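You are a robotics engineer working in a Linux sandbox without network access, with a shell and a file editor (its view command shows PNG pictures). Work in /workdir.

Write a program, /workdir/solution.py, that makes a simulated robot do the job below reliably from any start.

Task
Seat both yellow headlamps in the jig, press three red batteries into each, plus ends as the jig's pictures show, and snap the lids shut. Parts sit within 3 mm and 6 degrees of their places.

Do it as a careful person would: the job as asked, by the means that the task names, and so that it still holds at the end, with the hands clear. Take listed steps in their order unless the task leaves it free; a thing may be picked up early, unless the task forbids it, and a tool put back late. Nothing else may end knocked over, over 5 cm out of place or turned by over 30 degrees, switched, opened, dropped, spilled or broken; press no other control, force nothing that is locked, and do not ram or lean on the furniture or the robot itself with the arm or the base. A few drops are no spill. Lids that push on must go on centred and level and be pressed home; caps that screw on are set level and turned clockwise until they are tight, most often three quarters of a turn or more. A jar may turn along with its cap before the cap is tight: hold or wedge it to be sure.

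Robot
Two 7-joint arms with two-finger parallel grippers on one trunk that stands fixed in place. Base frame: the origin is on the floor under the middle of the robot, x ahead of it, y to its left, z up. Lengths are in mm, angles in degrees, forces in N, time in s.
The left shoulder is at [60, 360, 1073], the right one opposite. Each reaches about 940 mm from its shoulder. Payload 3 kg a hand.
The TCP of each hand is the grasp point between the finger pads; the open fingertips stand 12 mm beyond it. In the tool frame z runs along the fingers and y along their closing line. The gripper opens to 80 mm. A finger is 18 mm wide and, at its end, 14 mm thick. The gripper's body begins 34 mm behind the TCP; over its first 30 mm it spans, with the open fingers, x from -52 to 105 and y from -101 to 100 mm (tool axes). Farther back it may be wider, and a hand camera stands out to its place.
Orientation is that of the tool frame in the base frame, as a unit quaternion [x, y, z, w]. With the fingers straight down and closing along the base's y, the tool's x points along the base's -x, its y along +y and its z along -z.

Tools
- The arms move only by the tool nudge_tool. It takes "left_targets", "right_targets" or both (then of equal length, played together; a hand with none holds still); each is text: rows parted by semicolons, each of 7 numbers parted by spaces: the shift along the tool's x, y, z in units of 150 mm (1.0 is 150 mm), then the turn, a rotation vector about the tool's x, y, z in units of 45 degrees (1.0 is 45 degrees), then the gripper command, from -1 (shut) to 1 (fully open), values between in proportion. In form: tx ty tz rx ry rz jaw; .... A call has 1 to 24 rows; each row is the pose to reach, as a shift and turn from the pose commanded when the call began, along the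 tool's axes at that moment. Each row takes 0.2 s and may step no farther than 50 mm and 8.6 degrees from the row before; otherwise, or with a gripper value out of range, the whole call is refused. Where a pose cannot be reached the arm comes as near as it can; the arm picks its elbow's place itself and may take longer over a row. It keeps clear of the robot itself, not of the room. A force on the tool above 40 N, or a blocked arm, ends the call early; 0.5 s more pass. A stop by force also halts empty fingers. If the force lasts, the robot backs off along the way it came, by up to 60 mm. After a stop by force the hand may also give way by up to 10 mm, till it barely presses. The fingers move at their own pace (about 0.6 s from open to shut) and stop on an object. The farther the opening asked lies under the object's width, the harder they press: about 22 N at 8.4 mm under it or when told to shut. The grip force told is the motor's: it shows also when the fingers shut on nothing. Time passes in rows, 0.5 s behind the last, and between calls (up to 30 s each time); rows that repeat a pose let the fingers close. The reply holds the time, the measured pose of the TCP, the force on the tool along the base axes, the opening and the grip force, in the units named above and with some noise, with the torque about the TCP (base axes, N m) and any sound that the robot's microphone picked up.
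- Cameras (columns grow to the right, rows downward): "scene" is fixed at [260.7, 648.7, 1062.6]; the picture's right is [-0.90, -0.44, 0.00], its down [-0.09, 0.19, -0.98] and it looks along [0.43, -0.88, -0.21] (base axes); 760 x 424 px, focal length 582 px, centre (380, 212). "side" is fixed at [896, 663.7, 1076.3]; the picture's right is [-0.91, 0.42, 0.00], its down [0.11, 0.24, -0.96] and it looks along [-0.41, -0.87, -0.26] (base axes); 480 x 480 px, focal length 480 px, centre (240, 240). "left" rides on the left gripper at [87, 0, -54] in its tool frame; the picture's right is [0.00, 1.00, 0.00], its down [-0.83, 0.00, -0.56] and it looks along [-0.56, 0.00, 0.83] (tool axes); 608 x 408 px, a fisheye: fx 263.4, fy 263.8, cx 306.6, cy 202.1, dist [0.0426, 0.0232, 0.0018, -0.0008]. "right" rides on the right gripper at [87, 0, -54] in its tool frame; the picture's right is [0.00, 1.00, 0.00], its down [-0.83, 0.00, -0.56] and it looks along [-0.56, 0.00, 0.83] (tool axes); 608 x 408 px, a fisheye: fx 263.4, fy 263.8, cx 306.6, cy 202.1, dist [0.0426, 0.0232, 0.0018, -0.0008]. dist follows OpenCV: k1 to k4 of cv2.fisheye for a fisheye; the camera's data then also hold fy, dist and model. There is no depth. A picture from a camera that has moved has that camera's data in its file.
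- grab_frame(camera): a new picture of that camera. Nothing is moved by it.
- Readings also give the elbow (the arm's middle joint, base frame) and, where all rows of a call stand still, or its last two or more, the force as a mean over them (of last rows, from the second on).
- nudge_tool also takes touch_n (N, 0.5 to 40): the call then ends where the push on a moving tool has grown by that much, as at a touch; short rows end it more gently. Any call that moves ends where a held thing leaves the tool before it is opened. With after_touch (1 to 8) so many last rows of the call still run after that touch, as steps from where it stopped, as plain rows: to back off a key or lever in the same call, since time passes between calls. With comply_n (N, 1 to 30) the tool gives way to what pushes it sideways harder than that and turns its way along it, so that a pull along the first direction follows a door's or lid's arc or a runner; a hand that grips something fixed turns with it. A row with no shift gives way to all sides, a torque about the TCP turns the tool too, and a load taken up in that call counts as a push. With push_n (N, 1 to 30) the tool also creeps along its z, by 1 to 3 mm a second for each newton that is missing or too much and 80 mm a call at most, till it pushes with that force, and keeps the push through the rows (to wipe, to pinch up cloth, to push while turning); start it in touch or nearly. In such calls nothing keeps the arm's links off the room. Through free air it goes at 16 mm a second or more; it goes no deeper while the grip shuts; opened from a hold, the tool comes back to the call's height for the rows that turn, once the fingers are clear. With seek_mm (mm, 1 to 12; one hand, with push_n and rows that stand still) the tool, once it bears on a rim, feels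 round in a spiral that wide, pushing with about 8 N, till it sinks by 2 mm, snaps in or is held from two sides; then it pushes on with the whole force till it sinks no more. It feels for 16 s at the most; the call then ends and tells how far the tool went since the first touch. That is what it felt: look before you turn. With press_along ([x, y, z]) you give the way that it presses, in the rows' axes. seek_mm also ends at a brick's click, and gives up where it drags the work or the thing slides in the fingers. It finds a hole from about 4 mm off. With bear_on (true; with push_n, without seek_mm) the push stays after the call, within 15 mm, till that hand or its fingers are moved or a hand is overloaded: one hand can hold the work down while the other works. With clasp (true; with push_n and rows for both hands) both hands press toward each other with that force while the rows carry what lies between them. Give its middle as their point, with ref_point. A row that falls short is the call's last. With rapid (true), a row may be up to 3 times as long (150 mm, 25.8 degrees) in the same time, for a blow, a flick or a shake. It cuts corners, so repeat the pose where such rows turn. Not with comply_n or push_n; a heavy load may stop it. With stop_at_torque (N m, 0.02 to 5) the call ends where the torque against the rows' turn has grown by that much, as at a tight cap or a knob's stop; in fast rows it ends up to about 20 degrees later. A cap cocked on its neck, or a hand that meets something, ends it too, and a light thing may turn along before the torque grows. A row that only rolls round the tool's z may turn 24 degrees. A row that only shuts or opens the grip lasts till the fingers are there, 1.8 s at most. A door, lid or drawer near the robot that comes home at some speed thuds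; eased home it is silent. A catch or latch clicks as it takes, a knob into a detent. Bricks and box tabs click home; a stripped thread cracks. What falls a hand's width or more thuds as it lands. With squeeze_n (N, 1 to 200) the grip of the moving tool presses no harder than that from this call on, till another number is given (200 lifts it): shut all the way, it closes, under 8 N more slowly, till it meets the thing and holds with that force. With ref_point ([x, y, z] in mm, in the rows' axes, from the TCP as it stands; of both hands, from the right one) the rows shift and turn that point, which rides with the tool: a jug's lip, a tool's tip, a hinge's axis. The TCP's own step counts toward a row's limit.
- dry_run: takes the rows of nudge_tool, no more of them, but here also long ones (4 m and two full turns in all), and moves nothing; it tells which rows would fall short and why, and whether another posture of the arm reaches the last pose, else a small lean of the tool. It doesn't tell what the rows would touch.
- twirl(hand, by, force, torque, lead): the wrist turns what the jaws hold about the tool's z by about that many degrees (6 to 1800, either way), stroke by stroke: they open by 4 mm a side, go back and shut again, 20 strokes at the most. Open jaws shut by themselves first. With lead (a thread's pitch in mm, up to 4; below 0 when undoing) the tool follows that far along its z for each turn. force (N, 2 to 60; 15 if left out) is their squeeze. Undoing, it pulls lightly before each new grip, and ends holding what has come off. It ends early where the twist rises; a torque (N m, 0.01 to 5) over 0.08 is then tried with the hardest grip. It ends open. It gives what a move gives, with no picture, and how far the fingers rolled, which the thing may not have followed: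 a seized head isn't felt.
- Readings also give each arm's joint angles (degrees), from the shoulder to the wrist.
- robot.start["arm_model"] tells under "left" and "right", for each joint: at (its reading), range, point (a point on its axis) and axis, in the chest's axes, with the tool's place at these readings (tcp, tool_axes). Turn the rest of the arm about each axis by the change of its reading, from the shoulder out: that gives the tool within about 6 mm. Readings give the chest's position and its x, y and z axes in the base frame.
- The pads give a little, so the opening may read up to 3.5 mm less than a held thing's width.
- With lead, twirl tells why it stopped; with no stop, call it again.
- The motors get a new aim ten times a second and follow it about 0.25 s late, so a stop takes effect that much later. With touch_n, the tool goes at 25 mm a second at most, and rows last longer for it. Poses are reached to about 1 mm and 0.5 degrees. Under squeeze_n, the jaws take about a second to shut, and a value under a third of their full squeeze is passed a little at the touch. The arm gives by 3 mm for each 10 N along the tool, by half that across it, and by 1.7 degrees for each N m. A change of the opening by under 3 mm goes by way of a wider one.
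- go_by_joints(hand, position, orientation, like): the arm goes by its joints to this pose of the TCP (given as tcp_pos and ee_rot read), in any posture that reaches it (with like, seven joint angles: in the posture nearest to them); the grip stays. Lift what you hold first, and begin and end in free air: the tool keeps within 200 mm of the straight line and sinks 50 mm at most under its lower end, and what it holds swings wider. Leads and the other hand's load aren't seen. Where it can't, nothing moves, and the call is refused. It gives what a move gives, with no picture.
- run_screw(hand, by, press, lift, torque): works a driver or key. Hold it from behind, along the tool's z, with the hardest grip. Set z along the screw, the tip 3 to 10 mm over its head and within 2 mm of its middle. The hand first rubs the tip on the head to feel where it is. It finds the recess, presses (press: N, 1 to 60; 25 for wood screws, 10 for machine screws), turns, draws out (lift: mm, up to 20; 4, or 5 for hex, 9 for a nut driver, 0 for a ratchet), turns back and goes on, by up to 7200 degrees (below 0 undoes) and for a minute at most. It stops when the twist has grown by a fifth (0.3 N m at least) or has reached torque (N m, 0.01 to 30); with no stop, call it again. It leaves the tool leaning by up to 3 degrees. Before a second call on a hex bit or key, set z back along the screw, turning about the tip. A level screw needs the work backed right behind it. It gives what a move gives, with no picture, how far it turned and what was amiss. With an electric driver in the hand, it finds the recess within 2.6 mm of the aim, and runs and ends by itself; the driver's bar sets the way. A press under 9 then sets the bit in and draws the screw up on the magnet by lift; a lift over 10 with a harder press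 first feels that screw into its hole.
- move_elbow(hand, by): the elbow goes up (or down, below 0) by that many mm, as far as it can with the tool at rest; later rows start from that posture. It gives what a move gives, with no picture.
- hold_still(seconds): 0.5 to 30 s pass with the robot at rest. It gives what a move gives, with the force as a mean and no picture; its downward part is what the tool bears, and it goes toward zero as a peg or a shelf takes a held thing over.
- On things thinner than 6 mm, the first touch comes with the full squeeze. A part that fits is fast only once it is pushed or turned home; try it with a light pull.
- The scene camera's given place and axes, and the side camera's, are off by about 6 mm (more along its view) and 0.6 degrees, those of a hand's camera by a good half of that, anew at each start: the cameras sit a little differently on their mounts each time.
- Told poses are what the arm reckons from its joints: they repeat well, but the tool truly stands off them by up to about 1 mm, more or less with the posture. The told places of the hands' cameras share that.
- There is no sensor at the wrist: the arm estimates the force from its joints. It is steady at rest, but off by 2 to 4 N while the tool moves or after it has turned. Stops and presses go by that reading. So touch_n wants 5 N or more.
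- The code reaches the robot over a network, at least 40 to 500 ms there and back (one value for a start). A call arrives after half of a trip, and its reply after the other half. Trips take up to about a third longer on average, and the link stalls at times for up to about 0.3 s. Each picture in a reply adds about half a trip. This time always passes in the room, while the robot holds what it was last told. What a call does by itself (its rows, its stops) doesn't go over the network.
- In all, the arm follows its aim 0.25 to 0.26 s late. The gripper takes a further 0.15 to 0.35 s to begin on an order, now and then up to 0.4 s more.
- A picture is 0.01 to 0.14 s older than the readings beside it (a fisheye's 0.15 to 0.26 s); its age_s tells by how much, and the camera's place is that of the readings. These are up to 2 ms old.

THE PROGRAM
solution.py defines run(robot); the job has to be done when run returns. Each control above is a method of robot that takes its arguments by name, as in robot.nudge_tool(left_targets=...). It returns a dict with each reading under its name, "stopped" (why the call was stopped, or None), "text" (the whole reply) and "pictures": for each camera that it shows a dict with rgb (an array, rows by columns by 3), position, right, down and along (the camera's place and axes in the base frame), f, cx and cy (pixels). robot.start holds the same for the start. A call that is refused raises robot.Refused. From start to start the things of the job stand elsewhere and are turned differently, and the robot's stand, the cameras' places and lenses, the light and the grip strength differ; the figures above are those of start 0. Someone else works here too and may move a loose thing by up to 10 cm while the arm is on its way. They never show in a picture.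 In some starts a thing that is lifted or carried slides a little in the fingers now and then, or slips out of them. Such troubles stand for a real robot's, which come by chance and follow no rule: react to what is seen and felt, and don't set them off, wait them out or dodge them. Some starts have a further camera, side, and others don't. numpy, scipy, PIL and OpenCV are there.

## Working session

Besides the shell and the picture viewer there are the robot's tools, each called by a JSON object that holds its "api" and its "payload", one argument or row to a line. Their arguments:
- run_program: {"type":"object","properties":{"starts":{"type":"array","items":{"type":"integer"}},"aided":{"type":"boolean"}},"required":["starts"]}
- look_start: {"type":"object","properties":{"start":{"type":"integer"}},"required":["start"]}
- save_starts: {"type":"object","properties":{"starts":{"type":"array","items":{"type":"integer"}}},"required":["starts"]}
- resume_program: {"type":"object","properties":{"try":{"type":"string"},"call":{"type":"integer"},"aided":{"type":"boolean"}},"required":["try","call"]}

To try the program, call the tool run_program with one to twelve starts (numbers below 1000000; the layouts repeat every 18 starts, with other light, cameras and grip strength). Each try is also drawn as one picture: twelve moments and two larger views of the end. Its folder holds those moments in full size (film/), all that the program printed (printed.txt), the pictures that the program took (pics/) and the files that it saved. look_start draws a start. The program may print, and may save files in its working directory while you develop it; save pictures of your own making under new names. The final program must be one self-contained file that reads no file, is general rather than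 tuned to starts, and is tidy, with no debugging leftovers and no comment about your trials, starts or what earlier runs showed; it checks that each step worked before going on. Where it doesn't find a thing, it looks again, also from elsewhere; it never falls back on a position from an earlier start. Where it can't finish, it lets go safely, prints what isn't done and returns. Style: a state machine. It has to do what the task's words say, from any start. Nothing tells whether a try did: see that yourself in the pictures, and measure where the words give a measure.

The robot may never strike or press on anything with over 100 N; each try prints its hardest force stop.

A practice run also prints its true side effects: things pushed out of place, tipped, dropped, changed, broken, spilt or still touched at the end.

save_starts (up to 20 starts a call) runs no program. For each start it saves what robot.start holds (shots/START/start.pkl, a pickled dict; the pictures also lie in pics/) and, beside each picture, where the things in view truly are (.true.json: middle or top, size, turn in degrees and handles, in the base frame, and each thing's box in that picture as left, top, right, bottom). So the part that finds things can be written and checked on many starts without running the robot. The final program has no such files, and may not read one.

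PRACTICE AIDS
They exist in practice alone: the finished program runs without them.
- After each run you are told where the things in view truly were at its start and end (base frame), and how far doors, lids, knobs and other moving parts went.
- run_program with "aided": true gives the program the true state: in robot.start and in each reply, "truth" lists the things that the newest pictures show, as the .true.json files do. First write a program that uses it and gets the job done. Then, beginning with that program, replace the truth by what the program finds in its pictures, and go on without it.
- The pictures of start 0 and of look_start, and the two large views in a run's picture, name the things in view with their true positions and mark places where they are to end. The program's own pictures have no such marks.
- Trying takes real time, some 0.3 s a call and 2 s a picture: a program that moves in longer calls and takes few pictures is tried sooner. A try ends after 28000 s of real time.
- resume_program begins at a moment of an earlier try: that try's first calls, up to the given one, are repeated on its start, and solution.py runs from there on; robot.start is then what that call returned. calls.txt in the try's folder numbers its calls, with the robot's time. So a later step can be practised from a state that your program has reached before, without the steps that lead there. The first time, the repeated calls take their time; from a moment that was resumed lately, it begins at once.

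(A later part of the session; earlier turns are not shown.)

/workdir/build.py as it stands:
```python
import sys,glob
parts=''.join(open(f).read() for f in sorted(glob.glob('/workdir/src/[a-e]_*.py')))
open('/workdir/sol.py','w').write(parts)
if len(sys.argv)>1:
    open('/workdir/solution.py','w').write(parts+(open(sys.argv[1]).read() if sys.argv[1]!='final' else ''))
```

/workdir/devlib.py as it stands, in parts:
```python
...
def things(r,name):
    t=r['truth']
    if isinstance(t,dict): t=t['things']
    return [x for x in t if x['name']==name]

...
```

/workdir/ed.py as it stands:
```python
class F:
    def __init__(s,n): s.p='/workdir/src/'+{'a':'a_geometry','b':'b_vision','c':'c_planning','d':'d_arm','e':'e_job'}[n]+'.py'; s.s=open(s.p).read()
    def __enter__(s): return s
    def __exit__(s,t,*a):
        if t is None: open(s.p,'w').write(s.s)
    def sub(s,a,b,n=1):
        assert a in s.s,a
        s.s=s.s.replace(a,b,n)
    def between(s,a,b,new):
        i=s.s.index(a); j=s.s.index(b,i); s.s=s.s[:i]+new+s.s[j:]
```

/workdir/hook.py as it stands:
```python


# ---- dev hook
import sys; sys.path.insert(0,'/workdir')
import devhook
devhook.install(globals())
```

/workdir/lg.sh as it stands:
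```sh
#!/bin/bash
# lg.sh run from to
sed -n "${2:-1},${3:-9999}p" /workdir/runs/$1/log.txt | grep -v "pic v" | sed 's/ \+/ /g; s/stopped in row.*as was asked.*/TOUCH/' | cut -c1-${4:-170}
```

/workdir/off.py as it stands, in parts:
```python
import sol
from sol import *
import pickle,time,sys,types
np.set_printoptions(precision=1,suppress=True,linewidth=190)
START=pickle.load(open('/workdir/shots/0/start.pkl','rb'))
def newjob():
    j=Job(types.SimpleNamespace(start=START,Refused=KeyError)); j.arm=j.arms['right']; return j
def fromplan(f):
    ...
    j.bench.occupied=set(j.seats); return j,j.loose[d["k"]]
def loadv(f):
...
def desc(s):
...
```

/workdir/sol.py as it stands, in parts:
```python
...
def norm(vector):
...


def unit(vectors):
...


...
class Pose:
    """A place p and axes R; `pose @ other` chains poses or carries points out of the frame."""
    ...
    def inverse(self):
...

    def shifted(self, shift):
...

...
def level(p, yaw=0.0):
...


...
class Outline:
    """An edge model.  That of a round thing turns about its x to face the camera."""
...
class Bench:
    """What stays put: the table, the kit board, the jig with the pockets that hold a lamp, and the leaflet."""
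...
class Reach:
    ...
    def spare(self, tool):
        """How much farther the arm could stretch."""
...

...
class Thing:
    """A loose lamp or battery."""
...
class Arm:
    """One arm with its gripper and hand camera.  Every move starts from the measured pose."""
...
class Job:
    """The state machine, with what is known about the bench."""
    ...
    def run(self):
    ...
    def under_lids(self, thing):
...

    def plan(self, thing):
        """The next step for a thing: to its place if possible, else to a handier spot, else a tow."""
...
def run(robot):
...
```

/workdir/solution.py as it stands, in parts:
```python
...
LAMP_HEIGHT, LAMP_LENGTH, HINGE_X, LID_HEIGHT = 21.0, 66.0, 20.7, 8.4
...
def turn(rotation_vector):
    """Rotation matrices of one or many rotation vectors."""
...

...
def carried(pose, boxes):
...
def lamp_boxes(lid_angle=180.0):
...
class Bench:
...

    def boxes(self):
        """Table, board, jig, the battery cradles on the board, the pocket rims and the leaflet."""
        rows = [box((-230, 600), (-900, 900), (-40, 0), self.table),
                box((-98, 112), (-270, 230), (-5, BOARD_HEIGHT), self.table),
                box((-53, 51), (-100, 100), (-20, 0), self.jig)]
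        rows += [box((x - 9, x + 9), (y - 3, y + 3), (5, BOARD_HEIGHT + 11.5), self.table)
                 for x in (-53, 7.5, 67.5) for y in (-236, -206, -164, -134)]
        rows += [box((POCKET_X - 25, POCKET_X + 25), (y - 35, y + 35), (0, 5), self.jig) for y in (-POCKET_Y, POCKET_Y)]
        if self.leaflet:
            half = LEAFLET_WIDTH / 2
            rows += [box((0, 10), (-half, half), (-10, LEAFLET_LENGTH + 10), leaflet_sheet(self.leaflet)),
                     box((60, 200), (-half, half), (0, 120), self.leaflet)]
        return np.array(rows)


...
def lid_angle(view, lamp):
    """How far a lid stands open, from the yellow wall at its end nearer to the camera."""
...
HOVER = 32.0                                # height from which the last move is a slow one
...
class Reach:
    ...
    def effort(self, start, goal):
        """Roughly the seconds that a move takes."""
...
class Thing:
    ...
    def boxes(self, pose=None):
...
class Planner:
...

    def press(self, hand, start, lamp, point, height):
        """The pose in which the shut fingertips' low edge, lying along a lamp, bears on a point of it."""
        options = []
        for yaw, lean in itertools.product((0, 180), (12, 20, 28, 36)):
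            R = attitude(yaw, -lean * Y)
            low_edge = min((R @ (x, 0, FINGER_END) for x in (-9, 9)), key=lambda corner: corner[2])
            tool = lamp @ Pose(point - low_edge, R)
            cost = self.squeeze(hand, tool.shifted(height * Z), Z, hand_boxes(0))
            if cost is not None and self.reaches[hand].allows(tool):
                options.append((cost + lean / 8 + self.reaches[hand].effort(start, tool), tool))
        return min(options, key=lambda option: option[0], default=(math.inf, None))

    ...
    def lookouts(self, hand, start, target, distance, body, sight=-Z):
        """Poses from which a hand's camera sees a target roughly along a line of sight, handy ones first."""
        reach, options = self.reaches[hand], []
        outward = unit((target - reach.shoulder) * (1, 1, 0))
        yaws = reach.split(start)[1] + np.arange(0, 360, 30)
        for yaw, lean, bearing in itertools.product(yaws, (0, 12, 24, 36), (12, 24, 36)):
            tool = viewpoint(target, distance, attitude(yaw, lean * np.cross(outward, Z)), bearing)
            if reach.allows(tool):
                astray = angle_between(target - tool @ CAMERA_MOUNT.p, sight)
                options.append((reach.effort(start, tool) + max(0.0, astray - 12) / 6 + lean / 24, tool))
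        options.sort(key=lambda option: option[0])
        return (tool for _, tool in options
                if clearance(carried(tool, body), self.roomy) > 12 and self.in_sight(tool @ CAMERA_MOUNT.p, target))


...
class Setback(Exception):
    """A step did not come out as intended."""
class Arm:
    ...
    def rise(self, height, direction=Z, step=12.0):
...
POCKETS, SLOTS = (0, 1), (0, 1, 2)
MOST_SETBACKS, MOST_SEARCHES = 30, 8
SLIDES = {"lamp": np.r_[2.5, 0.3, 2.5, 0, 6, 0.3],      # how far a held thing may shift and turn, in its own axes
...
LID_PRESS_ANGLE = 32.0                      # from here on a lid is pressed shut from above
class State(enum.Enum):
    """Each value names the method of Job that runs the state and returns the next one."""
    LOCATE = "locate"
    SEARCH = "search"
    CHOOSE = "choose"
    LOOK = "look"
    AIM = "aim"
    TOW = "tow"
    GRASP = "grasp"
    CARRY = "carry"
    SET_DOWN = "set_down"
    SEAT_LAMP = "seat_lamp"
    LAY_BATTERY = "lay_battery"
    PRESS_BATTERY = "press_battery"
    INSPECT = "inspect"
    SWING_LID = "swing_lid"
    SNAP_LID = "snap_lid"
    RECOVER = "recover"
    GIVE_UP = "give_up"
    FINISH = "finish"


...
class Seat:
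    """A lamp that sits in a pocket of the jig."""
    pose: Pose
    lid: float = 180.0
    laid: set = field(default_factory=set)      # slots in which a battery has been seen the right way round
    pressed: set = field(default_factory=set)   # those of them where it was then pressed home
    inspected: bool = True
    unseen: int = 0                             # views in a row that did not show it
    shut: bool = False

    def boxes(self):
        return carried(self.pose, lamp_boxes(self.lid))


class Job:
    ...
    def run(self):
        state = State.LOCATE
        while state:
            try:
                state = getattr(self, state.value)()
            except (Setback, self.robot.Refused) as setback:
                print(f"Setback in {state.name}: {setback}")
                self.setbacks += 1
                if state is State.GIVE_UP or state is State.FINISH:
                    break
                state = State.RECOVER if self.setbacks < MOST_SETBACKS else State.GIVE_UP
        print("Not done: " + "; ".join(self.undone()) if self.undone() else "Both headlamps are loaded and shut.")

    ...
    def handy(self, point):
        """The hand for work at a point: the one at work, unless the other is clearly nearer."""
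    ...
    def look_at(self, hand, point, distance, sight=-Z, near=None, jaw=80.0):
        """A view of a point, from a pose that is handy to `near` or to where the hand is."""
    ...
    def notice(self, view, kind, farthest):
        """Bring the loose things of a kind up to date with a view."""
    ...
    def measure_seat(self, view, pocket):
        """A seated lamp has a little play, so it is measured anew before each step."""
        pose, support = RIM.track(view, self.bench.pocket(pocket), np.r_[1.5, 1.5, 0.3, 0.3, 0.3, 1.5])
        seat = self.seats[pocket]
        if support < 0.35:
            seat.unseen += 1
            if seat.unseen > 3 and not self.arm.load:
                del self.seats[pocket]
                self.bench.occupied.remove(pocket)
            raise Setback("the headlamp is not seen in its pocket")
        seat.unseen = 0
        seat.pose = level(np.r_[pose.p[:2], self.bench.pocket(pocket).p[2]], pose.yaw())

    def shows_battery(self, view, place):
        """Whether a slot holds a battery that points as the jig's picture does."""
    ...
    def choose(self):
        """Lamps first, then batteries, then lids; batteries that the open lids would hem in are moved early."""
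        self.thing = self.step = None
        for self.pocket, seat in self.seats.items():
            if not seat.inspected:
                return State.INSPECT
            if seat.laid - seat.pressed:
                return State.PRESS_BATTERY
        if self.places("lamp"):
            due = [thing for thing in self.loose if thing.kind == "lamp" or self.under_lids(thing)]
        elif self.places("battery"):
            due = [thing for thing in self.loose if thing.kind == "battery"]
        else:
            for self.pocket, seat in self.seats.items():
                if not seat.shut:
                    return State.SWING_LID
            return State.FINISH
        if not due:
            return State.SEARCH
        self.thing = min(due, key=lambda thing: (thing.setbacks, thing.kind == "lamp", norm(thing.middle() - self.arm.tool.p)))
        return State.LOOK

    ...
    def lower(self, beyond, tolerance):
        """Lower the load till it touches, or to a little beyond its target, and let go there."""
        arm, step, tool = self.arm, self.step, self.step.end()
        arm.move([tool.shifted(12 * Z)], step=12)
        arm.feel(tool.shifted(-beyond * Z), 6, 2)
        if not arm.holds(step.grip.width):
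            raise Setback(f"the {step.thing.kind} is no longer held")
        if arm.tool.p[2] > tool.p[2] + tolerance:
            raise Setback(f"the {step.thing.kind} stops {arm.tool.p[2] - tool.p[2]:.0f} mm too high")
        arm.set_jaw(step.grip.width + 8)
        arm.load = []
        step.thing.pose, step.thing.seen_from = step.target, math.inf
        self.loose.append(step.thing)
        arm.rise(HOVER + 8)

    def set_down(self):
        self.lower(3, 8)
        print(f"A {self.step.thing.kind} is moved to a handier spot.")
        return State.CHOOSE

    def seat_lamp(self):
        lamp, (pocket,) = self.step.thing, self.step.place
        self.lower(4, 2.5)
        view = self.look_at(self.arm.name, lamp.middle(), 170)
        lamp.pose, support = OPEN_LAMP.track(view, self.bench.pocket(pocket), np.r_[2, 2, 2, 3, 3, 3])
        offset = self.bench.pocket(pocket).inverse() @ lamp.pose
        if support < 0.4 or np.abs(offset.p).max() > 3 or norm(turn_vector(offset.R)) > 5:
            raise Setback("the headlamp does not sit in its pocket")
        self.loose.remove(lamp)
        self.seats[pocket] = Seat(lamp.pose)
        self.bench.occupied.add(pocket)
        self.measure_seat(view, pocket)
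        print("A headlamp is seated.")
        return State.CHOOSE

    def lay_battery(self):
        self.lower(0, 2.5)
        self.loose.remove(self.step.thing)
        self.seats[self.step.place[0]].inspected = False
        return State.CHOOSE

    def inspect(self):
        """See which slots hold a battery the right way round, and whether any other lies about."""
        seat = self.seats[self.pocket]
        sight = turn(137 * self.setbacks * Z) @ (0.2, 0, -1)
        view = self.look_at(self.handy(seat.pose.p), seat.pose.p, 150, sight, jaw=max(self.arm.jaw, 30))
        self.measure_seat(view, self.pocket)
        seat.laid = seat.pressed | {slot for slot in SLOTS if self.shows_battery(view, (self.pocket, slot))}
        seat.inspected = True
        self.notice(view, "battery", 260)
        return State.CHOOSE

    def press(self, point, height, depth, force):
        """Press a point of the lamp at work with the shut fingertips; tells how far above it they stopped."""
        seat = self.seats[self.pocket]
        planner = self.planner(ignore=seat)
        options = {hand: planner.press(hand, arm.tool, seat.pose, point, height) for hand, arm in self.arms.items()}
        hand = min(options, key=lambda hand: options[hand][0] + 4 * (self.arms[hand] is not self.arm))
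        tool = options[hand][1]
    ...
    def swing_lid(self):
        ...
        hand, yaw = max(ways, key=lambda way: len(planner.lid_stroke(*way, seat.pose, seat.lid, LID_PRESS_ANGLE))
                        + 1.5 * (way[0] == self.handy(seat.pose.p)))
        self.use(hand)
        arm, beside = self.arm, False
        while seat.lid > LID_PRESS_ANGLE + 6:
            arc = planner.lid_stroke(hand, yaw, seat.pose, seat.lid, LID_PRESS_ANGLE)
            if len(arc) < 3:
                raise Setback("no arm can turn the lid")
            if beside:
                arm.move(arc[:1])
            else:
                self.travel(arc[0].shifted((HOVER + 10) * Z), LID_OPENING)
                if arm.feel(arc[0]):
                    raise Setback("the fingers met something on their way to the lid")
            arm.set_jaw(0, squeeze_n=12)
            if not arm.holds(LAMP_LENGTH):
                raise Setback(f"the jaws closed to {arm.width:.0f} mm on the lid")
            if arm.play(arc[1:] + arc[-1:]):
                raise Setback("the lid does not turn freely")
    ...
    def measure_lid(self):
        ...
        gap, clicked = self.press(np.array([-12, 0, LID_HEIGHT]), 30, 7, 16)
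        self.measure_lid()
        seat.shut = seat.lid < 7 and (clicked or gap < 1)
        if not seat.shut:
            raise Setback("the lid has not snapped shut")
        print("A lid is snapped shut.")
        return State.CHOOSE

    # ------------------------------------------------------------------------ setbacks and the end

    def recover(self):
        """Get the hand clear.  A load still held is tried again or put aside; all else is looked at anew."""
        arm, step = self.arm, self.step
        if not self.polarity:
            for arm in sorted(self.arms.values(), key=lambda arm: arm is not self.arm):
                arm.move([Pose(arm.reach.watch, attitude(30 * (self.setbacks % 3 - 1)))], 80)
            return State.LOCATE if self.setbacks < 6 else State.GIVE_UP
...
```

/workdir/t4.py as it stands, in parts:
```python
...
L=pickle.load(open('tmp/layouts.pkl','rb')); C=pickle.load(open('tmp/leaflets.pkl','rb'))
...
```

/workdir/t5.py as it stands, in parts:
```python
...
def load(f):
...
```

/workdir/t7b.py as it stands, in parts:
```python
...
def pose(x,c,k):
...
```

```bash
cd /workdir && cat > e1.py <<'E'
from ed import F
with F('c') as f:
    f.sub("options.append((reach.effort(start, tool) + max(0.0, astray - 12) / 6 + lean / 24, tool))",
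          "options.append((reach.effort(start, tool) + (max(0.0, astray - 8) / 10) ** 2 + lean / 24, tool))")
with F('e') as f:
    f.sub("MOST_SETBACKS, MOST_SEARCHES = 30, 8","MOST_STEPS, MOST_SETBACKS, MOST_SEARCHES = 400, 30, 8")
    f.sub('''    SNAP_LID = "snap_lid"
''','''    SNAP_LID = "snap_lid"
    CHECK_LID = "check_lid"
''')
    f.between('''    laid: set = field''','''    def boxes(self):
        return carried(self.pose, lamp_boxes(self.lid))''','''    laid: set = field(default_factory=set)      # slots in which a battery lies the right way round
    pressed: set = field(default_factory=set)   # those of them where it was then pressed home
    inspected: bool = True
    doubts: int = 0                             # views in a row that did not show what should be there
    closing: bool = False                       # work on the lid has begun
    latched: bool = False                       # the lid has clicked or come fully home
    shut: bool = False                          # and has been seen to stay down

''')
    f.between('''        state = State.LOCATE
''','''        print("Not done''','''        state, endings = State.LOCATE, (State.GIVE_UP, State.FINISH)
        for steps in itertools.count():
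            if state not in endings and (steps > MOST_STEPS or self.setbacks > MOST_SETBACKS):
                state = State.GIVE_UP
            try:
                state = getattr(self, state.value)()
            except (Setback, self.robot.Refused) as setback:
                print(f"Setback in {state.name}: {setback}")
                self.setbacks += 1
                state = None if state in endings else State.RECOVER
            if state is None:
                break
''')
    f.sub('''            seat.unseen += 1
            if seat.unseen > 3 and not self.arm.load:''','''            seat.doubts += 1
            if seat.doubts > 3 and not self.arm.load:''')
    f.sub('''        seat.unseen = 0
''','')
    f.sub('''                return State.INSPECT
            if seat.laid''','''                return State.CHECK_LID if seat.closing else State.INSPECT
            if seat.laid''')
    f.sub('''                    return State.SWING_LID
            return State.FINISH''','''                    return State.SWING_LID if seat.lid > LID_PRESS_ANGLE + 15 else State.SNAP_LID
            return State.FINISH''')
    f.between('''    def lay_battery(self):''','''    def press(self''','''    def lay_battery(self):
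        pocket, slot = self.step.place
        self.lower(0, 2.5)
        self.loose.remove(self.step.thing)
        self.seats[pocket].laid.add(slot)
        self.seats[pocket].inspected = False
        return State.CHOOSE

    def inspect(self):
        """See which slots hold a battery the right way round, and whether any other lies about."""
        seat = self.seats[self.pocket]
        sight = turn(137 * (self.setbacks + seat.doubts) * Z) @ (0.35 * bool(seat.doubts), 0, -1)
        view = self.look_at(self.handy(seat.pose.p), seat.pose.p, 150, sight, jaw=max(self.arm.jaw, 30))
        self.measure_seat(view, self.pocket)
        seen = {slot for slot in SLOTS if self.shows_battery(view, (self.pocket, slot))}
        if seat.laid - seen and seat.doubts < 2:
            seat.doubts += 1
            return State.INSPECT
        seat.laid, seat.pressed, seat.inspected, seat.doubts = seen, seat.pressed & seen, True, 0
        self.notice(view, "battery", 260)
        return State.CHOOSE

''')
    f.sub('''        seat = self.seats[self.pocket]
        planner = self.planner(ignore=seat)
        ways =''','''        seat = self.seats[self.pocket]
        seat.closing, seat.inspected = True, False
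        planner = self.planner(ignore=seat)
        ways =''')
    f.between('''        if beside:
            arm.rise(HOVER + 8)
        self.measure_lid()''','''    # ------------------------------------------------------------------------ setbacks''','''        arm.rise(HOVER + 8)
        return State.CHECK_LID

    def snap_lid(self):
        """Press the lid down on its catch: it has to click or come fully home."""
        seat = self.seats[self.pocket]
        seat.inspected = False
        gap, clicked = self.press(np.array([-12, 0, LID_HEIGHT]), 30, 7, 16)
        seat.latched = clicked or gap < 0.5
        if not seat.latched:
            raise Setback(f"the lid stops {gap:.0f} mm short of its catch")
        return State.CHECK_LID

    def check_lid(self):
        """See from the side how far the lid stands open."""
        seat = self.seats[self.pocket]
        hand = self.handy(seat.pose.p)
        side = -np.sign(self.arms[hand].reach.shoulder[1]) * (-1) ** seat.doubts
        view = self.look_at(hand, seat.pose @ (10, 0, 10), 170, seat.pose.R @ (0, side, -1.2))
        seat.lid = lid_angle(view, seat.pose)
        if seat.latched and seat.lid > 10 and not seat.doubts:
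            seat.doubts += 1
            return State.CHECK_LID
        seat.latched = seat.shut = seat.latched and seat.lid <= 10
        seat.inspected, seat.doubts = True, 0
        if seat.shut:
            print("A lid is snapped shut.")
        return State.CHOOSE

''')
E
python e1.py; python build.py hook.py; grep -n "def lower" -A3 solution.py
```

```text
1499:    def lower(self, beyond, tolerance):
1500-        """Lower the load till it touches, or to a little beyond its target, and let go there."""
1501-        arm, step, tool = self.arm, self.step, self.step.end()
1502-        arm.move([tool.shifted(12 * Z)], step=12)
```

{"api": "run_program", "payload": {
  "starts": [1,3],
  "aided": true
}}

```text
start 1: the program ran to its end; ended at 1410 s after 947 calls; force stops 0; side effects: none; picture: runs/016_start1/film.png
truly, at the start (base frame, mm): winter headlamp middle [571.0, 156.0, 750.0], turned 50.0 degrees; lithium battery middle [799.0, 186.0, 756.0], turned 120.0 degrees; lithium battery middle [818.0, -189.0, 745.0], turned 149.0 degrees; lithium battery middle [817.0, 117.0, 756.0], turned 147.0 degrees; winter headlamp middle [635.0, 379.0, 751.0], turned -22.0 degrees; lithium battery middle [795.0, -140.0, 756.0], turned 138.0 degrees; lithium battery middle [591.0, -144.0, 745.0], turned 125.0 degrees; lithium battery middle [679.0, -187.0, 745.0], turned -141.0 degrees; battery contact spring middle [585.0, 174.0, 757.0], slid to -0.0 (shut 0.0, open 3.0); headlamp button middle [554.0, 170.0, 749.0], slid to -0.0 (shut 0.0, open 2.0); winter headlamp lid middle [619.0, 341.0, 758.0], turned to 180.0 degrees (shut 0.0, open 180.0); winter headlamp lid middle [602.0, 130.0, 757.0], turned to 180.0 degrees (shut 0.0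, open 180.0); battery contact spring middle [656.0, 371.0, 757.0], slid to -0.0 (shut 0.0, open 3.0); headlamp button middle [643.0, 399.0, 749.0], slid to -0.0 (shut 0.0, open 2.0); lamp jig middle [718.0, 120.0, 762.0], turned -90.0 degrees; lamp kit board middle [725.0, 100.0, 751.0], turned -90.0 degrees
truly, at the end (base frame, mm): winter headlamp middle [571.0, 156.0, 750.0], turned 50.0 degrees; lithium battery middle [800.0, 186.0, 756.0], turned 119.0 degrees; lithium battery middle [818.0, -189.0, 745.0], turned 149.0 degrees; lithium battery middle [753.0, 251.0, 756.0], turned -1.0 degrees; winter headlamp middle [635.0, 380.0, 751.0], turned -21.0 degrees; lithium battery middle [795.0, -140.0, 756.0], turned 138.0 degrees; lithium battery middle [591.0, -144.0, 745.0], turned 125.0 degrees; lithium battery middle [679.0, -187.0, 745.0], turned -141.0 degrees; winter headlamp lid middle [621.0, 341.0, 758.0], turned to 180.0 degrees (shut 0.0, open 180.0); headlamp button middle [643.0, 400.0, 749.0], slid to -0.0 (shut 0.0, open 2.0); battery contact spring middle [657.0, 372.0, 757.0], slid to -0.0 (shut 0.0, open 3.0); door middle [100.0, -572.0, 999.0], turned to 0.0 degrees (shut 0.0, open 100.0); headlamp button middle [554.0, 170.0, 749.0], slid to -0.0 (shut 0.0, open 2.0); battery contact spring middle [585.0, 174.0, 757.0], slid to -0.0 (shut 0.0, open 3.0); winter headlamp lid middle [602.0, 130.0, 757.0], turned to 180.0 degrees (shut 0.0, open 180.0)
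truly, parts that move: battery contact spring slides from 0 (shut) to 3 (open) mm: -0 at the start, -0 to -0 on the way, -0 at the end; headlamp button slides from 0 (shut) to 2 (open) mm: -0 at the start, -0 to -0 on the way, -0 at the end; winter headlamp lid turns from 0 (shut) to 180 (open) degrees: 180 at the start, 180 to 180 on the way, 180 at the end; winter headlamp lid turns from 0 (shut) to 180 (open) degrees: 180 at the start, 180 to 180 on the way, 180 at the end; door turns from 0 (shut) to 100 (open) degrees: 0 at the start, 0 to 0 on the way, 0 at the end; winter headlamp lid turns from 0 (shut) to 180 (open) degrees: 180 at the start, 180 to 180 on the way, 180 at the end; winter headlamp lid turns from 0 (shut) to 180 (open) degrees: 180 at the start, 180 to 180 on the way, 180 at the end
ndier spot.
A battery is moved to a handier spot.
A battery is moved to a handier spot.
A battery is moved to a handier spot.
A battery is moved to a handier spot.
A battery is moved to a handier spot.
A battery is moved to a handier spot.
A battery is moved to a handier spot.
A battery is moved to a handier spot.
A battery is moved to a handier spot.
A battery is moved to a handier spot.
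A battery is moved to a handier spot.
A battery is moved to a handier spot.
A battery is moved to a handier spot.
A battery is moved to a handier spot.
A battery is moved to a handier spot.
A battery is moved to a handier spot.
A battery is moved to a handier spot.
A battery is moved to a handier spot.
A battery is moved to a handier spot.
A battery is moved to a handier spot.
A battery is moved to a handier spot.
A battery is moved to a handier spot.
A battery is moved to a handier spot.
A battery is moved to a handier spot.
A battery is moved to a handier spot.
A battery is moved to a handier spot.
A battery is moved to a handier spot.
A battery is moved to a handier spot.
A battery is moved to a handier spot.
A battery is moved to a handier spot.
A battery is moved to a handier spot.
A battery is moved to a handier spot.
A battery is moved to a handier spot.
A battery is moved to a handier spot.
A battery is moved to a handier spot.
A battery is moved to a handier spot.
A battery is moved to a handier spot.
A battery is moved to a handier spot.
A battery is moved to a handier spot.
A battery is moved to a handier spot.
A battery is moved to a handier spot.
A battery is moved to a handier spot.
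A battery is moved to a handier spot.
A battery is moved to a handier spot.
A battery is moved to a handier spot.
A battery is moved to a handier spot.
A battery is moved to a handier spot.
A battery is moved to a handier spot.
A battery is moved to a handier spot.
A battery is moved to a handier spot.
A battery is moved to a handier spot.
A battery is moved to a handier spot.
A battery is moved to a handier spot.
A battery is moved to a handier spot.
A battery is moved to a handier spot.
A battery is moved to a handier spot.
A battery is moved to a handier spot.
A battery is moved to a handier spot.
A battery is moved to a handier spot.
A battery is moved to a handier spot.
A battery is moved to a handier spot.
A battery is moved to a handier spot.
A battery is moved to a handier spot.
Not done: no headlamp is seated in the right pocket; no headlamp is seated in the left pocket

start 3: the program ran to its end; ended at 514 s after 246 calls; force stops 0; side effects: none; picture: runs/016_start3/film.png
truly, at the start (base frame, mm): winter headlamp middle [615.0, -13.0, 760.0], turned -111.0 degrees; lithium battery middle [640.0, -243.0, 756.0], turned -40.0 degrees; lithium battery middle [702.0, -244.0, 756.0], turned 179.0 degrees; lithium battery middle [582.0, -188.0, 745.0], turned 90.0 degrees; winter headlamp middle [732.0, 278.0, 756.0], turned -89.0 degrees; lithium battery middle [693.0, -285.0, 745.0], turned -12.0 degrees; lithium battery middle [754.0, -298.0, 745.0], turned -66.0 degrees; lithium battery middle [596.0, -114.0, 745.0], turned -86.0 degrees; winter headlamp lid middle [690.0, 278.0, 762.0], turned to 180.0 degrees (shut 0.0, open 180.0); winter headlamp lid middle [577.0, 3.0, 753.0], turned to 179.9 degrees (shut 0.0, open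 180.0); battery contact spring middle [732.0, 256.0, 767.0], slid to -0.0 (shut 0.0, open 3.0); headlamp button middle [753.0, 278.0, 754.0], slid to -0.0 (shut 0.0, open 2.0); lamp jig middle [718.0, 20.0, 762.0], turned -90.0 degrees; lamp kit board middle [725.0, 0.0, 751.0], turned -90.0 degrees
truly, at the end (base frame, mm): winter headlamp middle [736.0, -29.0, 777.0], turned 90.0 degrees; lithium battery middle [723.0, 71.0, 782.0], turned 90.0 degrees; lithium battery middle [747.0, -28.0, 782.0], turned 90.0 degrees; lithium battery middle [736.0, -30.0, 782.0], turned -90.0 degrees; winter headlamp middle [736.0, 70.0, 777.0], turned 90.0 degrees; lithium battery middle [748.0, 71.0, 782.0], turned 90.0 degrees; lithium battery middle [736.0, 70.0, 782.0], turned -90.0 degrees; lithium battery middle [724.0, -28.0, 782.0], turned 90.0 degrees; door middle [100.0, -672.0, 999.0], turned to 0.0 degrees (shut 0.0, open 100.0)
truly, parts that move: winter headlamp lid turns from 0 (shut) to 180 (open) degrees: 180 at the start, 180 to 180 on the way, 180 at the end; winter headlamp lid turns from 0 (shut) to 180 (open) degrees: 179.9 at the start, 179.9 to 179.9 on the way, 179.9 at the end; battery contact spring slides from 0 (shut) to 3 (open) mm: -0 at the start, -0 to 1.6 on the way, 1.4 at the end; headlamp button slides from 0 (shut) to 2 (open) mm: -0 at the start, -0 to -0 on the way, -0 at the end; door turns from 0 (shut) to 100 (open) degrees: 0 at the start, 0 to 0 on the way, 0 at the end; winter headlamp lid turns from 0 (shut) to 180 (open) degrees: 179.9 at the start, -0 to 180 on the way, -0 at the end; winter headlamp lid turns from 0 (shut) to 180 (open) degrees: 180 at the start, -0 to 180 on the way, -0 at the end; winter headlamp lid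 turns from 0 (shut) to 180 (open) degrees: 180 at the start, 180 to 180 on the way, 180 at the end
A headlamp is seated.
A lamp is no longer where it was seen.
A headlamp is seated.
A battery is pressed in.
A battery is pressed in.
A battery is pressed in.
A battery is pressed in.
A battery is pressed in.
A battery is pressed in.
A lid is snapped shut.
A lid is snapped shut.
Both headlamps are loaded and shut.
```

```bash
cd /workdir && ./lg.sh 016_start1 1 110 150 | grep -v "^ #"; grep -n "no longer\|choose" runs/016_start3/log.txt | head -5 | cut -c1-260
```

```text
locate 
choose; loose [('l', 631, 379, 765, 0), ('b', 794, -138, 757, 0), ('b', 816, -188, 746, 0), ('b', 590, -144, 745, 0), ('b', 679, -185, 745, 0), ('l', 
look [817.2 117.4 755.9]
 plan left sides open 24 [752.4 249.5 757.1] cost 4.8 0.2s
 plan left sides open 24 [752.4 249.5 757.1] cost 2.0 0.3s
aim 
 tri [816.8 115.7 757.1] -> [816.7 115.6 756.5] yaw 147 tilt 3 [100. 100.] TRUE [817.0, 117.0, 756.0] y147.0 t0
grasp 
carry 
set_down 
choose; loose [('l', 631, 379, 765, 0), ('b', 794, -138, 757, 0), ('b', 816, -188, 746, 0), ('b', 590, -144, 745, 0), ('b', 679, -185, 745, 0), ('l', 
look [752.4 249.5 757.1]
 plan left ends open 57 [752.4 249.5 757.1] cost 0.1 0.5s
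 plan left ends open 57 [752.4 249.5 757.1] cost 0.1 0.5s
aim 
 tri [752.7 248.6 757.1] -> [753.1 248.7 756.6] yaw 1 tilt 4 [75. 98.] TRUE [753.0, 250.0, 756.0] y1.0 t0
grasp 
carry 
set_down 
choose; loose [('b', 794, -138, 757, 0), ('b', 816, -188, 746, 0), ('b', 590, -144, 745, 0), ('b', 679, -185, 745, 0), ('l', 571, 156, 762, 0), ('l', 
look [752.4 249.5 757.1]
 plan left ends open 57 [752.4 249.5 757.1] cost 0.1 0.8s
 plan left ends open 57 [752.4 249.5 757.1] cost 0.1 0.8s
aim 
 tri [752.5 249. 757.1] -> [753. 249. 757.1] yaw -1 tilt 5 [ 75. 100.] TRUE [753.0, 251.0, 756.0] y0.0 t0
grasp 
carry 
set_down 
choose; loose [('b', 794, -138, 757, 0), ('b', 816, -188, 746, 0), ('b', 590, -144, 745, 0), ('b', 679, -185, 745, 0), ('l', 571, 156, 762, 0), ('l', 
look [752.4 249.5 757.1]
 plan left ends open 57 [752.4 249.5 757.1] cost 0.1 0.8s
 plan left ends open 57 [752.4 249.5 757.1] cost 0.1 0.5s
aim 
 tri [752.9 249.5 757.1] -> [754.2 249.6 756.2] yaw -1 tilt 5 [82. 50.] TRUE [754.0, 251.0, 756.0] y-1.0 t0
grasp 
carry 
set_down 
choose; loose [('b', 794, -138, 757, 0), ('b', 816, -188, 746, 0), ('b', 590, -144, 745, 0), ('b', 679, -185, 745, 0), ('l', 571, 156, 762, 0), ('l', 
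look [752.4 249.5 757.1]
 plan left ends open 57 [752.4 249.5 757.1] cost 0.1 0.6s
 plan left ends open 57 [752.4 249.5 757.1] cost 0.1 0.6s
aim 
10:choose; loose [('b', 699, -244, 757, 0), ('b', 690, -285, 746, 0), ('b', 594, -114, 745, 0), ('b', 580, -188, 746, 0), ('b', 638, -243, 757, 0), ('b', 750, -294, 746, 0), ('l', 611, -14, 772, 0), ('l', 686, 241, 788, 0)]
40:choose; loose [('b', 699, -244, 757, 0), ('b', 690, -285, 746, 0), ('b', 582, -187, 746, 0), ('b', 638, -243, 757, 0), ('b', 750, -294, 746, 0), ('l', 686, 241, 788, 0), ('b', 596, -113, 746, 0)]
46:choose; loose [('b', 699, -244, 757, 0), ('b', 690, -285, 746, 0), ('b', 582, -187, 746, 0), ('b', 638, -243, 757, 0), ('b', 750, -294, 746, 0), ('b', 596, -113, 746, 0), ('l', 731, 279, 766, 0)]
77:choose; loose [('b', 699, -244, 757, 0), ('b', 690, -285, 746, 0), ('b', 582, -187, 746, 0), ('b', 638, -243, 757, 0), ('b', 750, -294, 746, 0), ('b', 596, -113, 746, 0)]
103:choose; loose [('b', 690, -286, 745, 0), ('b', 750, -294, 746, 0), ('b', 580, -189, 745, 0), ('b', 700, -245, 756, 0), ('b', 638, -244, 756, 0), ('b', 644, -253, 746, 0)]
```

```bash
cd /workdir && sed -n 1,30p t4.py; python -c "
import pickle;L=pickle.load(open('tmp/layouts.pkl','rb'));print(type(L),L[1]);F=pickle.load(open('tmp/leaflets.pkl','rb'));print(F)" | cut -c1-1500
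```

```text
from sol import *
import pickle,time,sys
np.set_printoptions(precision=0,suppress=True,linewidth=190)
L=pickle.load(open('tmp/layouts.pkl','rb')); C=pickle.load(open('tmp/leaflets.pkl','rb'))
reaches={'left':Reach((60,360,1073),(-209,119)),'right':Reach((60,-360,1073),(-119,209))}
print({k:len(v) for k,v in GRIPS.items()})
def world(s):
    tj=np.array([t for t in L[s] if t['name']=='lamp jig'][0]['centre'])*[1,1,0]+[0,0,767]
    bench=Bench(Pose(tj)); bench.leaflet=Pose(np.r_[C[s][2][0][:2],740],C[s][2][1]); things=[]
    for t in L[s]:
        if t['name']=='winter headlamp':
            lid=min((u for u in L[s] if u['name']=='winter headlamp lid'),key=lambda u:norm(np.array(u['pivot'])-t['centre']))
            y=unit(np.array(lid['axis'])); d=np.array(lid['pivot'])-t['centre']; d-=y*(d@y); h=np.array(lid['handles'][0])-lid['pivot']; h-=y*(h@y)
            x=turn(-2.7*y)@unit(h); R=np.stack([x,y,np.cross(x,y)],1)
            if t['tilt']<2: R=turn((t['yaw']-90)*Z)
            things.append(Thing('lamp',Pose(np.array(t['centre'])+R[:,2]*10.5+[0,0,.4],R)))
        if t['name']=='lithium battery':
            p=level(np.array(t['centre'])+[0,0,.25],t['yaw']); h=t['foot_top_z'][1]-t['foot_top_z'][0]
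            if h>18:
                a=math.degrees(math.asin((h-13)/44.5)); sg=1 if bench.floor(p@(22,0,0))>bench.floor(p@(-22,0,0)) else -1
                p=p@Pose(R=turn(-sg*a*Y))
            things.append(Thing('battery',p))
    return bench,things
def desc(tr,pl):
    if tr is None: return 'NONE'
    tool=tr.thing.pose@tr.grip.tool; rel=pl.release(tr.hand,tr.grip,tr.target,tr.place is not None and tr.thing.kind=='battery')[0]
    return '%s-%s o%d l%.0f>%.0f c%.1f'%(tr.hand[0],tr.grip.style,tr.grip.opening,angle_between(-Z,tool.R[:,2]),angle_between(-Z,rel.R[:,2]),tr.cost)
if __name__=='__main__':
  for s in map(int,sys.argv[1:]) if sys.argv[1:] else range(18):
    bench,things=world(s); t0=time.time(); print(s,bench.jig.p[:2])
<class 'dict'> [{'name': 'winter headlamp', 'centre': [571.0, 156.0, 750.0], 'size': [66.0, 42.0, 21.0], 'yaw': 50.0, 'tilt': 0, 'foot_top_z': [740.0, 761.0]}, {'name': 'lithium battery', 'centre': [799.0, 186.0, 756.0], 'size': [44.0, 10.0, 10.0], 'yaw': 120.0, 'tilt': 0, 'foot_top_z': [751.0, 761.0]}, {'name': 'lithium battery', 'centre': [818.0, -189.0, 745.0], 'size': [44.0, 10.0, 10.0], 'yaw': 149.0, 'tilt': 0, 'foot_top_z': [740.0, 750.0]}, {'name': 'lithium battery', 'centre': [817.0, 117.0, 756.0], 'size': [44.0, 10.0, 10.0], 'yaw': 147.0, 'tilt': 0, 'foot_top_z': [751.0, 761.0]}, {'name': 'winter headlamp', 'centre': [635.0, 379.0, 751.0], 'size': [66.0, 42.0, 21.0], 'yaw': -22.0, 'tilt': 1, 'foot_top_z': [740.0, 762.0]}, {'name': 'lithium battery', 'centre': [795.0, -140.0, 756.0], 'size': [44.0, 10.0, 10.0], 'yaw': 138.0, 'tilt': 30, 'foot_top_z': [749.0, 763.0]}, {'name': 'lithium battery', 'centre': [591.0, -144.0, 745.0], 'size': [44.0, 10.0, 10.0], 'yaw': 125.0, 'tilt': 150, 'foot_top_z': [738.0, 752.0]}, {'name': 'lithium battery',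 'centre': [679.0, -187.0, 745.0], 'size': [44.0, 10.0, 10.0], 'yaw': -141.0, 'tilt': 0, 'foot_top_z': [740.0, 750.0]}, {'name': 'battery contact spring', 'centre': [585.0, 174.0, 757.0], 'moves': 'slides', 'axis': [0.64, 0.77, 0.0], 'now': -0.0, 'shut_open': [0.0, 3.0]}, {'name': 'headlamp button', 'centre': [554.0, 170.0, 749.0], 'moves': 'slides', 'axis': [0.77, -0.64, 0.0], 'now': -0.0, 'shut_open': [0.0, 2.0]}, {'name': 'winter 
{0: (array([-0.0041893 , -3.95254392,  3.87288121]), array([ 6.84391465, -1.11457462, -1.94952621]), (array([857.22984926, -60.89789681, 738.43721896]), array([[ 9.99859930e-01,  1.67368072e-02, -5.13169129e-08],
       [-1.67368072e-02,  9.99859930e-01, -6.77971230e-08],
       [ 5.01750175e-08,  6.86465080e-08,  1.00000000e+00]]))), 1: (array([-4.2469175 ,  3.66810669, -2.81393437]), array([ 0.39448603, -1.49654396, -0.92018257]), (array([871.27783153, 141.50106467, 739.46851664]), array([[ 9.99999457e-01, -1.04211778e-03, -2.01236812e-08],
       [ 1.04211778e-03,  9.99999457e-01, -3.75624565e-07],
       [ 2.05151153e-08,  3.75603390e-07,  1.00000000e+00]]))), 2: (array([-0.55017579, -2.90007368, -0.49471022]), array([ 4.35910397, -1.39177017, -7.87399524]), (array([929.53101988, -93.1807906 , 740.88719378]), array([[ 9.99113898e-01,  4.20882154e-02,  2.70039861e-08],
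       [-4.20882154e-02,  9.99113898e-01,  1.86653083e-07],
       [-1.91241627e-08, -1.87624239e-07,  1.00000000e+00]]))), 3: (array([ 1.7486298 ,  0.35000117, -1.03024289]), array([ 2.88071394, -0.89137144, -6.39353076]), (array([870.94498076,  57.40749172, 741.03089665]), array([[ 9.94513000e-01, -1.04613059e-01, -7.12366408e-09],
       [ 1.04613059e-01,  9.94513000e-01, -1.55271995e-07],
       [ 2.33280550e-08,  1.53674790e-07,  1.00000000e+00]]))), 4: (array([-0.67833036,  2.86987068, -0.22848678]), array([ 2.93165224, -1.37997685, -3.99517321]), (array([870.01111922, -69.34693752, 740.83709612]), array([[ 9.97972096e-01,  6.36529285e-02,  5.16112929e-08],
       [-6.36529285e-02,  9.97972096e-01,  1.76327141e-07],
       [-4.02828913e-08, -1.79254777e-07,  1.00000000e+00]]))), 5: (array([-1.9716473 , -1.0965415 ,  3.42099419]), array([ 3.63656474, -1.81852556, -3.85508551]), (array([871.0023566 , -17.37843055, 741.63750166]), array([[ 9.99390738e-01,  3.49020554e-02, -1.61457804e-08],
       [-3.49020554e-02,  9.99390738e-01,  1.00458223e-07],
       [ 1.96421418e-08, -9.98334968e-08,  1.00000000e+00]]))), 6: (array([1.95155888, 1.92069846, 0.96259231]), array([ 1.14730381, -1.58114165, -4.8307777 ]), (array([871.91952432, -20.07665518, 739.71407111]), array([[ 9.99924042e-01, -1.23251717e-02,  2.22546541e-09],
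       [ 1.23251717e-02,  9.99924042e-01,  1.23224734e-07],
       [-3.74406237e-09, -1.23187944e-07,  1.00000000e+00]]))), 7: (array([0.26768579, 2.60124233, 2.19657535]), array([ 2.06968714,  4.2318609 , -0.51289532]), (array([ 880.67624014, -181.92907916,  740.37420803]), array([[ 9.99983952e-01, -5.66530144e-03,  1.77956454e-08],
       [ 5.66530144e-03,  9.99983952e-01, -4.44852692e-08],
       [-1.75433374e-08,  4.45853730e-08,  1.00000000e+00]]))), 8: (array([-1.23085138,  0.71225221, -3.4712117 ]), array([0.76257068, 1.36498142, 2.66310266]), (array([883.03085546,  -1.21516514, 740.06297622]), array([[ 9.96730165e-01,  8.08020964e-02,  9.17570966e-09],
       [-8.08020964e-02,  9.96730165e-01,  1.13673686e-07],
       [ 3.93655674e-11, -1.14043409e-07,  1.00000000e+00]]))), 9: (array([-4.24198912, -0.93224632,  2.90000825]), array([ 2.17329917, -2.04847443, -2.18442352]), (array([972.3332807 ,  30.36412003, 740.68645742]), array([[ 9.99548517e-01,  3.00460139e-02, -1.37316924e-08],
       [-3.00460139e-02,  9.99548517e-01, -6.23199962e-08],
       [ 1.18530253e-08,  6.27044423e-08,  1.00000000e+00]]))), 10: (array([ 2.02680051, -1.8334817 ,  0.13957868]), array([-4.02930808, -1.8258274 ,  0.08893887]), (array([886.53871933,  13.47987313, 737.6391092 ]), array([[ 9.97482881e-01, -7.09077078e-02, -5.05973939e-08],
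       [ 7.09077078e-02,  9.97482881e-01,  2.72759564e-07],
       [ 3.11292788e-08, -2.75660741e-07,  1.00000000e+00]]))), 11: (array([ 1.99944927,  0.26835337, -0.71185787]), array([-3.95505702,  3.15333598,  1.57042528]), (array([930.0369393 , -48.44831733, 740.02026221]), array([[ 9.98726496e-01, -5.04518272e-02, -1.19085588e-08],
       [ 5.04518272e-02,  9.98726496e-01,  1.62621479e-07],
       [ 3.68884242e-09, -1.63015189e-07,  1.00000000e+00]]))), 12: (array([ 3.47410955,  2.91010831, -2.00073723]), array([1.99033102, 2.90442744, 1.30906183]), (array([886.66503839, -76.47730711, 732.91688441]), array([[ 9.99114122e-01,  4.20829173e-02, -1.07430477e-08],
       [-4.20829173e-02,  9.99114122e-01,  2.01750882e-07],
       [ 1.92237964e-08, -2.01120057e-07,  1.00000000e+00]]))), 13: (array([-0.10860491, -0.84003487, -5.94600239]), array([ 1.66610857, -2.13050175, -7.32902595]), (array([877.76128697, 154.52495476, 739.92474987]), array([[ 9.99393349e-01,  3.48272103e-02, -3.19509997e-08],
       [-3.48272103e-02,  9.99393349e-01, -2.74269524e-07],
       [ 2.23795742e-08,  2.75215902e-07,  1.00000000e+00]]))), 14: (array([ 1.53947156, -1.8017001 ,  5.24963884]), array([-7.89923217,  2.8642614 ,  4.92199422]), (array([912.56478995,  76.66600598, 741.22992894]), array([[ 9.98842024e-01,  4.81104097e-02, -1.26249425e-09],
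       [-4.81104097e-02,  9.98842024e-01, -1.35318253e-07],
       [-5.24918428e-09,  1.35222297e-07,  1.00000000e+00]]))), 15: (array([ 0.34274817, -0.34404398,  2.44409975]), array([-1.71135373,  1.4350169 , -4.52263154]), (array([858.85138291, -32.92112986, 741.13168698]), array([[ 9.99273532e-01, -3.81104627e-02, -9.62426726e-09],
       [ 3.81104627e-02,  9.99273532e-01,  9.90641031e-09],
       [ 9.23973766e-09, -1.02659989e-08,  1.00000000e+00]]))), 16: (array([-0.76918715,  2.62090472, -3.27193035]), array([-1.41353665,  0.36759946,  1.99782393]), (array([864.76326376,  84.73176909, 736.70405216]), array([[ 9.99595810e-01,  2.84291458e-02,  3.88140489e-08],
       [-2.84291458e-02,  9.99595810e-01, -7.08929424e-08],
       [-4.08137864e-08,  6.97608380e-08,  1.00000000e+00]]))), 17: (array([-0.35371726,  0.5029755 , -3.99391571]), array([ 1.72528503, -3.23432803, -1.61338017]), (array([843.21388221,  26.72073891, 744.7572183 ]), array([[ 9.99994073e-01, -3.44286164e-03,  9.26995892e-08],
       [ 3.44286164e-03,  9.99994073e-01,  2.11510320e-07],
       [-9.34272406e-08, -2.11189914e-07,  1.00000000e+00]])))}
```

```bash
cd /workdir && cat > e1.py <<'E'
from ed import F
with F('b') as f:
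    f.sub('''    def holds(self, point):''','''    def under_lids(self, point, border=0.0):
        """Whether the open lids of seated lamps would hem in a point."""
        x, y, z = self.jig.inverse() @ point
        return (x > 30 - border or z > 0) and abs(y) < 150 + border

    def holds(self, point):''')
with F('c') as f:
    f.sub('''            floor = bench.floor(point)
            for yaw''','''            if thing.kind == "battery" and bench.under_lids(point, 10):
                continue
            floor = bench.floor(point)
            for yaw''')
with F('e') as f:
    f.sub('''if thing.kind == "lamp" or self.under_lids(thing)]''','''if thing.kind == "lamp"
                   or thing.setbacks < 3 and self.bench.under_lids(thing.pose.p)]''')
    f.between("    def under_lids(self, thing):","    def plan(","")
E
python e1.py; python build.py hook.py; cat > seq.py <<'E'
"""Dry run of the state machine on perfect knowledge."""
import sol
from off import *
L=pickle.load(open('tmp/layouts.pkl','rb')); C=pickle.load(open('tmp/leaflets.pkl','rb'))
TRUE_LEAF={0:(952,-63,-91),2:(1023,-96,-92),14:(1004,70,-93),17:(944,29,-89)}
def world(s):
    tj=np.array([t for t in L[s] if t['name']=='lamp jig'][0]['centre'])*[1,1,0]+[0,0,767]
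    bench=Bench(Pose(tj)); bench.leaflet=Pose(np.r_[C[s][2][0][:2],740],C[s][2][1]); things=[]
    if s in TRUE_LEAF: x,y,a=TRUE_LEAF[s]; bench.leaflet=level((x,y,740),a+90)@Pose((-96.5,0,0))
    for t in L[s]:
        if t['name']=='winter headlamp':
            lid=min((u for u in L[s] if u['name']=='winter headlamp lid'),key=lambda u:norm(np.array(u['pivot'])-t['centre']))
            y=unit(np.array(lid['axis'])); h=np.array(lid['handles'][0])-lid['pivot']; h-=y*(h@y)
            x=turn(-2.7*y)@unit(h); R=np.stack([x,y,np.cross(x,y)],1)
            if t['tilt']<2: R=turn((t['yaw']-90)*Z)
            things.append(Thing('lamp',Pose(np.array(t['centre'])+R[:,2]*10.5+[0,0,.4],R)))
        if t['name']=='lithium battery':
            p=level(np.array(t['centre'])+[0,0,.25],t['yaw']); h=t['foot_top_z'][1]-t['foot_top_z'][0]
            if h>18:
                a=math.degrees(math.asin((h-13)/44.5)); sg=1 if bench.floor(p@(22,0,0))>bench.floor(p@(-22,0,0)) else -1
                p=p@Pose(R=turn(-sg*a*Y))
            things.append(Thing('battery',p))
    return bench,things
class FV:
    def without(s,b): return s
def play(self,poses,jaw=None,**o):
    self.jaw=self.jaw if jaw is None else jaw; self.tool=poses[-1]; self.width=self.jaw; self.reply={'text':'click','stopped':None}
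    for p in poses:
        if self.reach.spare(p)<-3: print('   reach',self.reach.spare(p))
Arm.play=play; Arm.view=lambda s,p=None:FV(); Arm.holds=lambda s,w:True
sol.triangulate=lambda o,v,p:(p,np.ones(2)); Outline.track=lambda s,v,e,sp:(e,1)
class J(Job):
    def notice(s,v,k,f):
        for t in s.loose: t.seen_from=100
    def settle(s,t,v): pass
    def shows_battery(s,v,p): return p[1] in s.seats[p[0]].laid
    def locate(s): return State.CHOOSE
    def search(s): return State.GIVE_UP
    def aim(s):
        r=Job.aim(s); s.out.append('%s %s: %s'%(s.thing.kind[0],(s.bench.jig.inverse()@s.thing.pose.p)[:2].round().astype(int),desc(s.step))); return r
    def tow(s):
        t=s.step.thing; t.pose=t.pose.shifted(getattr(s.step,'shift',s.step.stroke)); t.tows+=1; s.arm.rise(20); return State.LOOK
    def check_lid(s):
        seat=s.seats[s.pocket]; sol.lid_angle=lambda v,l:0 if seat.latched else seat.lid
        return Job.check_lid(s)
def dry(s,bt=None,verbose=False):
    j=J(types.SimpleNamespace(start=START,Refused=KeyError)); j.arm=j.arms['right']; j.bench,j.loose=bt or world(s); j.out=[]
    for a in j.arms.values(): a.tool=a.reach.rest
    j.polarity={(p,k):(1,-1,1)[k] for p in (0,1) for k in (0,1,2)}
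    msgs=[]; sol.print=lambda *a:msgs.append(' '.join(map(str,a))); t0=time.time(); j.run()
    bad=[m for m in msgs if m.startswith(('Setback','Not'))]
    print(s,j.bench.jig.p[:2],'%.0fs'%(time.time()-t0),'steps',len(j.out),'tows',sum('tow' in o for o in j.out),sorted(set(bad)),len(bad),flush=True)
    if verbose: print('   '+'\n   '.join(j.out))
    return j
if __name__=='__main__':
    a=[int(x) for x in sys.argv[1:] if x!='v']
    for s in a or range(18): dry(s,verbose='v' in sys.argv)
E
(python seq.py 0 1 2 3 4 5 6 7 8 > tmp/a.txt 2>&1 &  python seq.py 9 10 11 12 13 14 15 16 17 > tmp/b.txt 2>&1; wait); cat tmp/a.txt tmp/b.txt | cut -c1-330
```

```text
0 [718. -80.] 12s steps 10 tows 0 [] 0
1 [718. 120.] 11s steps 11 tows 0 [] 0
2 [768. -30.] 35s steps 10 tows 0 ["Not done: the right headlamp's lid is not shut; the left headlamp holds only 2 seated batteries and is open", 'Setback in LOOK: no arm can get at the battery'] 32
3 [718.  20.] 10s steps 8 tows 0 [] 0
4 [718.  20.] 12s steps 9 tows 0 [] 0
5 [718.  20.] 12s steps 10 tows 1 [] 0
6 [717.  20.] 11s steps 10 tows 0 [] 0
7 [718. -80.] 11s steps 9 tows 0 [] 0
8 [718. -30.] 16s steps 10 tows 0 [] 0
9 [818.  70.] 14s steps 9 tows 0 ["Not done: the right headlamp's lid is not shut", 'Setback in SWING_LID: no arm can turn the lid'] 32
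10 [717.  70.] 14s steps 10 tows 0 [] 0
11 [767. -30.] 14s steps 13 tows 0 [] 0
12 [718.  20.] 16s steps 13 tows 0 [] 0
13 [718.  70.] 16s steps 11 tows 0 [] 0
14 [768.  70.] 11s steps 11 tows 0 [] 0
15 [718. -80.] 12s steps 10 tows 1 [] 0
16 [718.  20.] 11s steps 10 tows 0 [] 0
17 [718.  20.] 33s steps 9 tows 0 ["Not done: the right headlamp's lid is not shut; the left headlamp holds only 2 seated batteries and is open", 'Setback in LOOK: no arm can get at the battery'] 32
```

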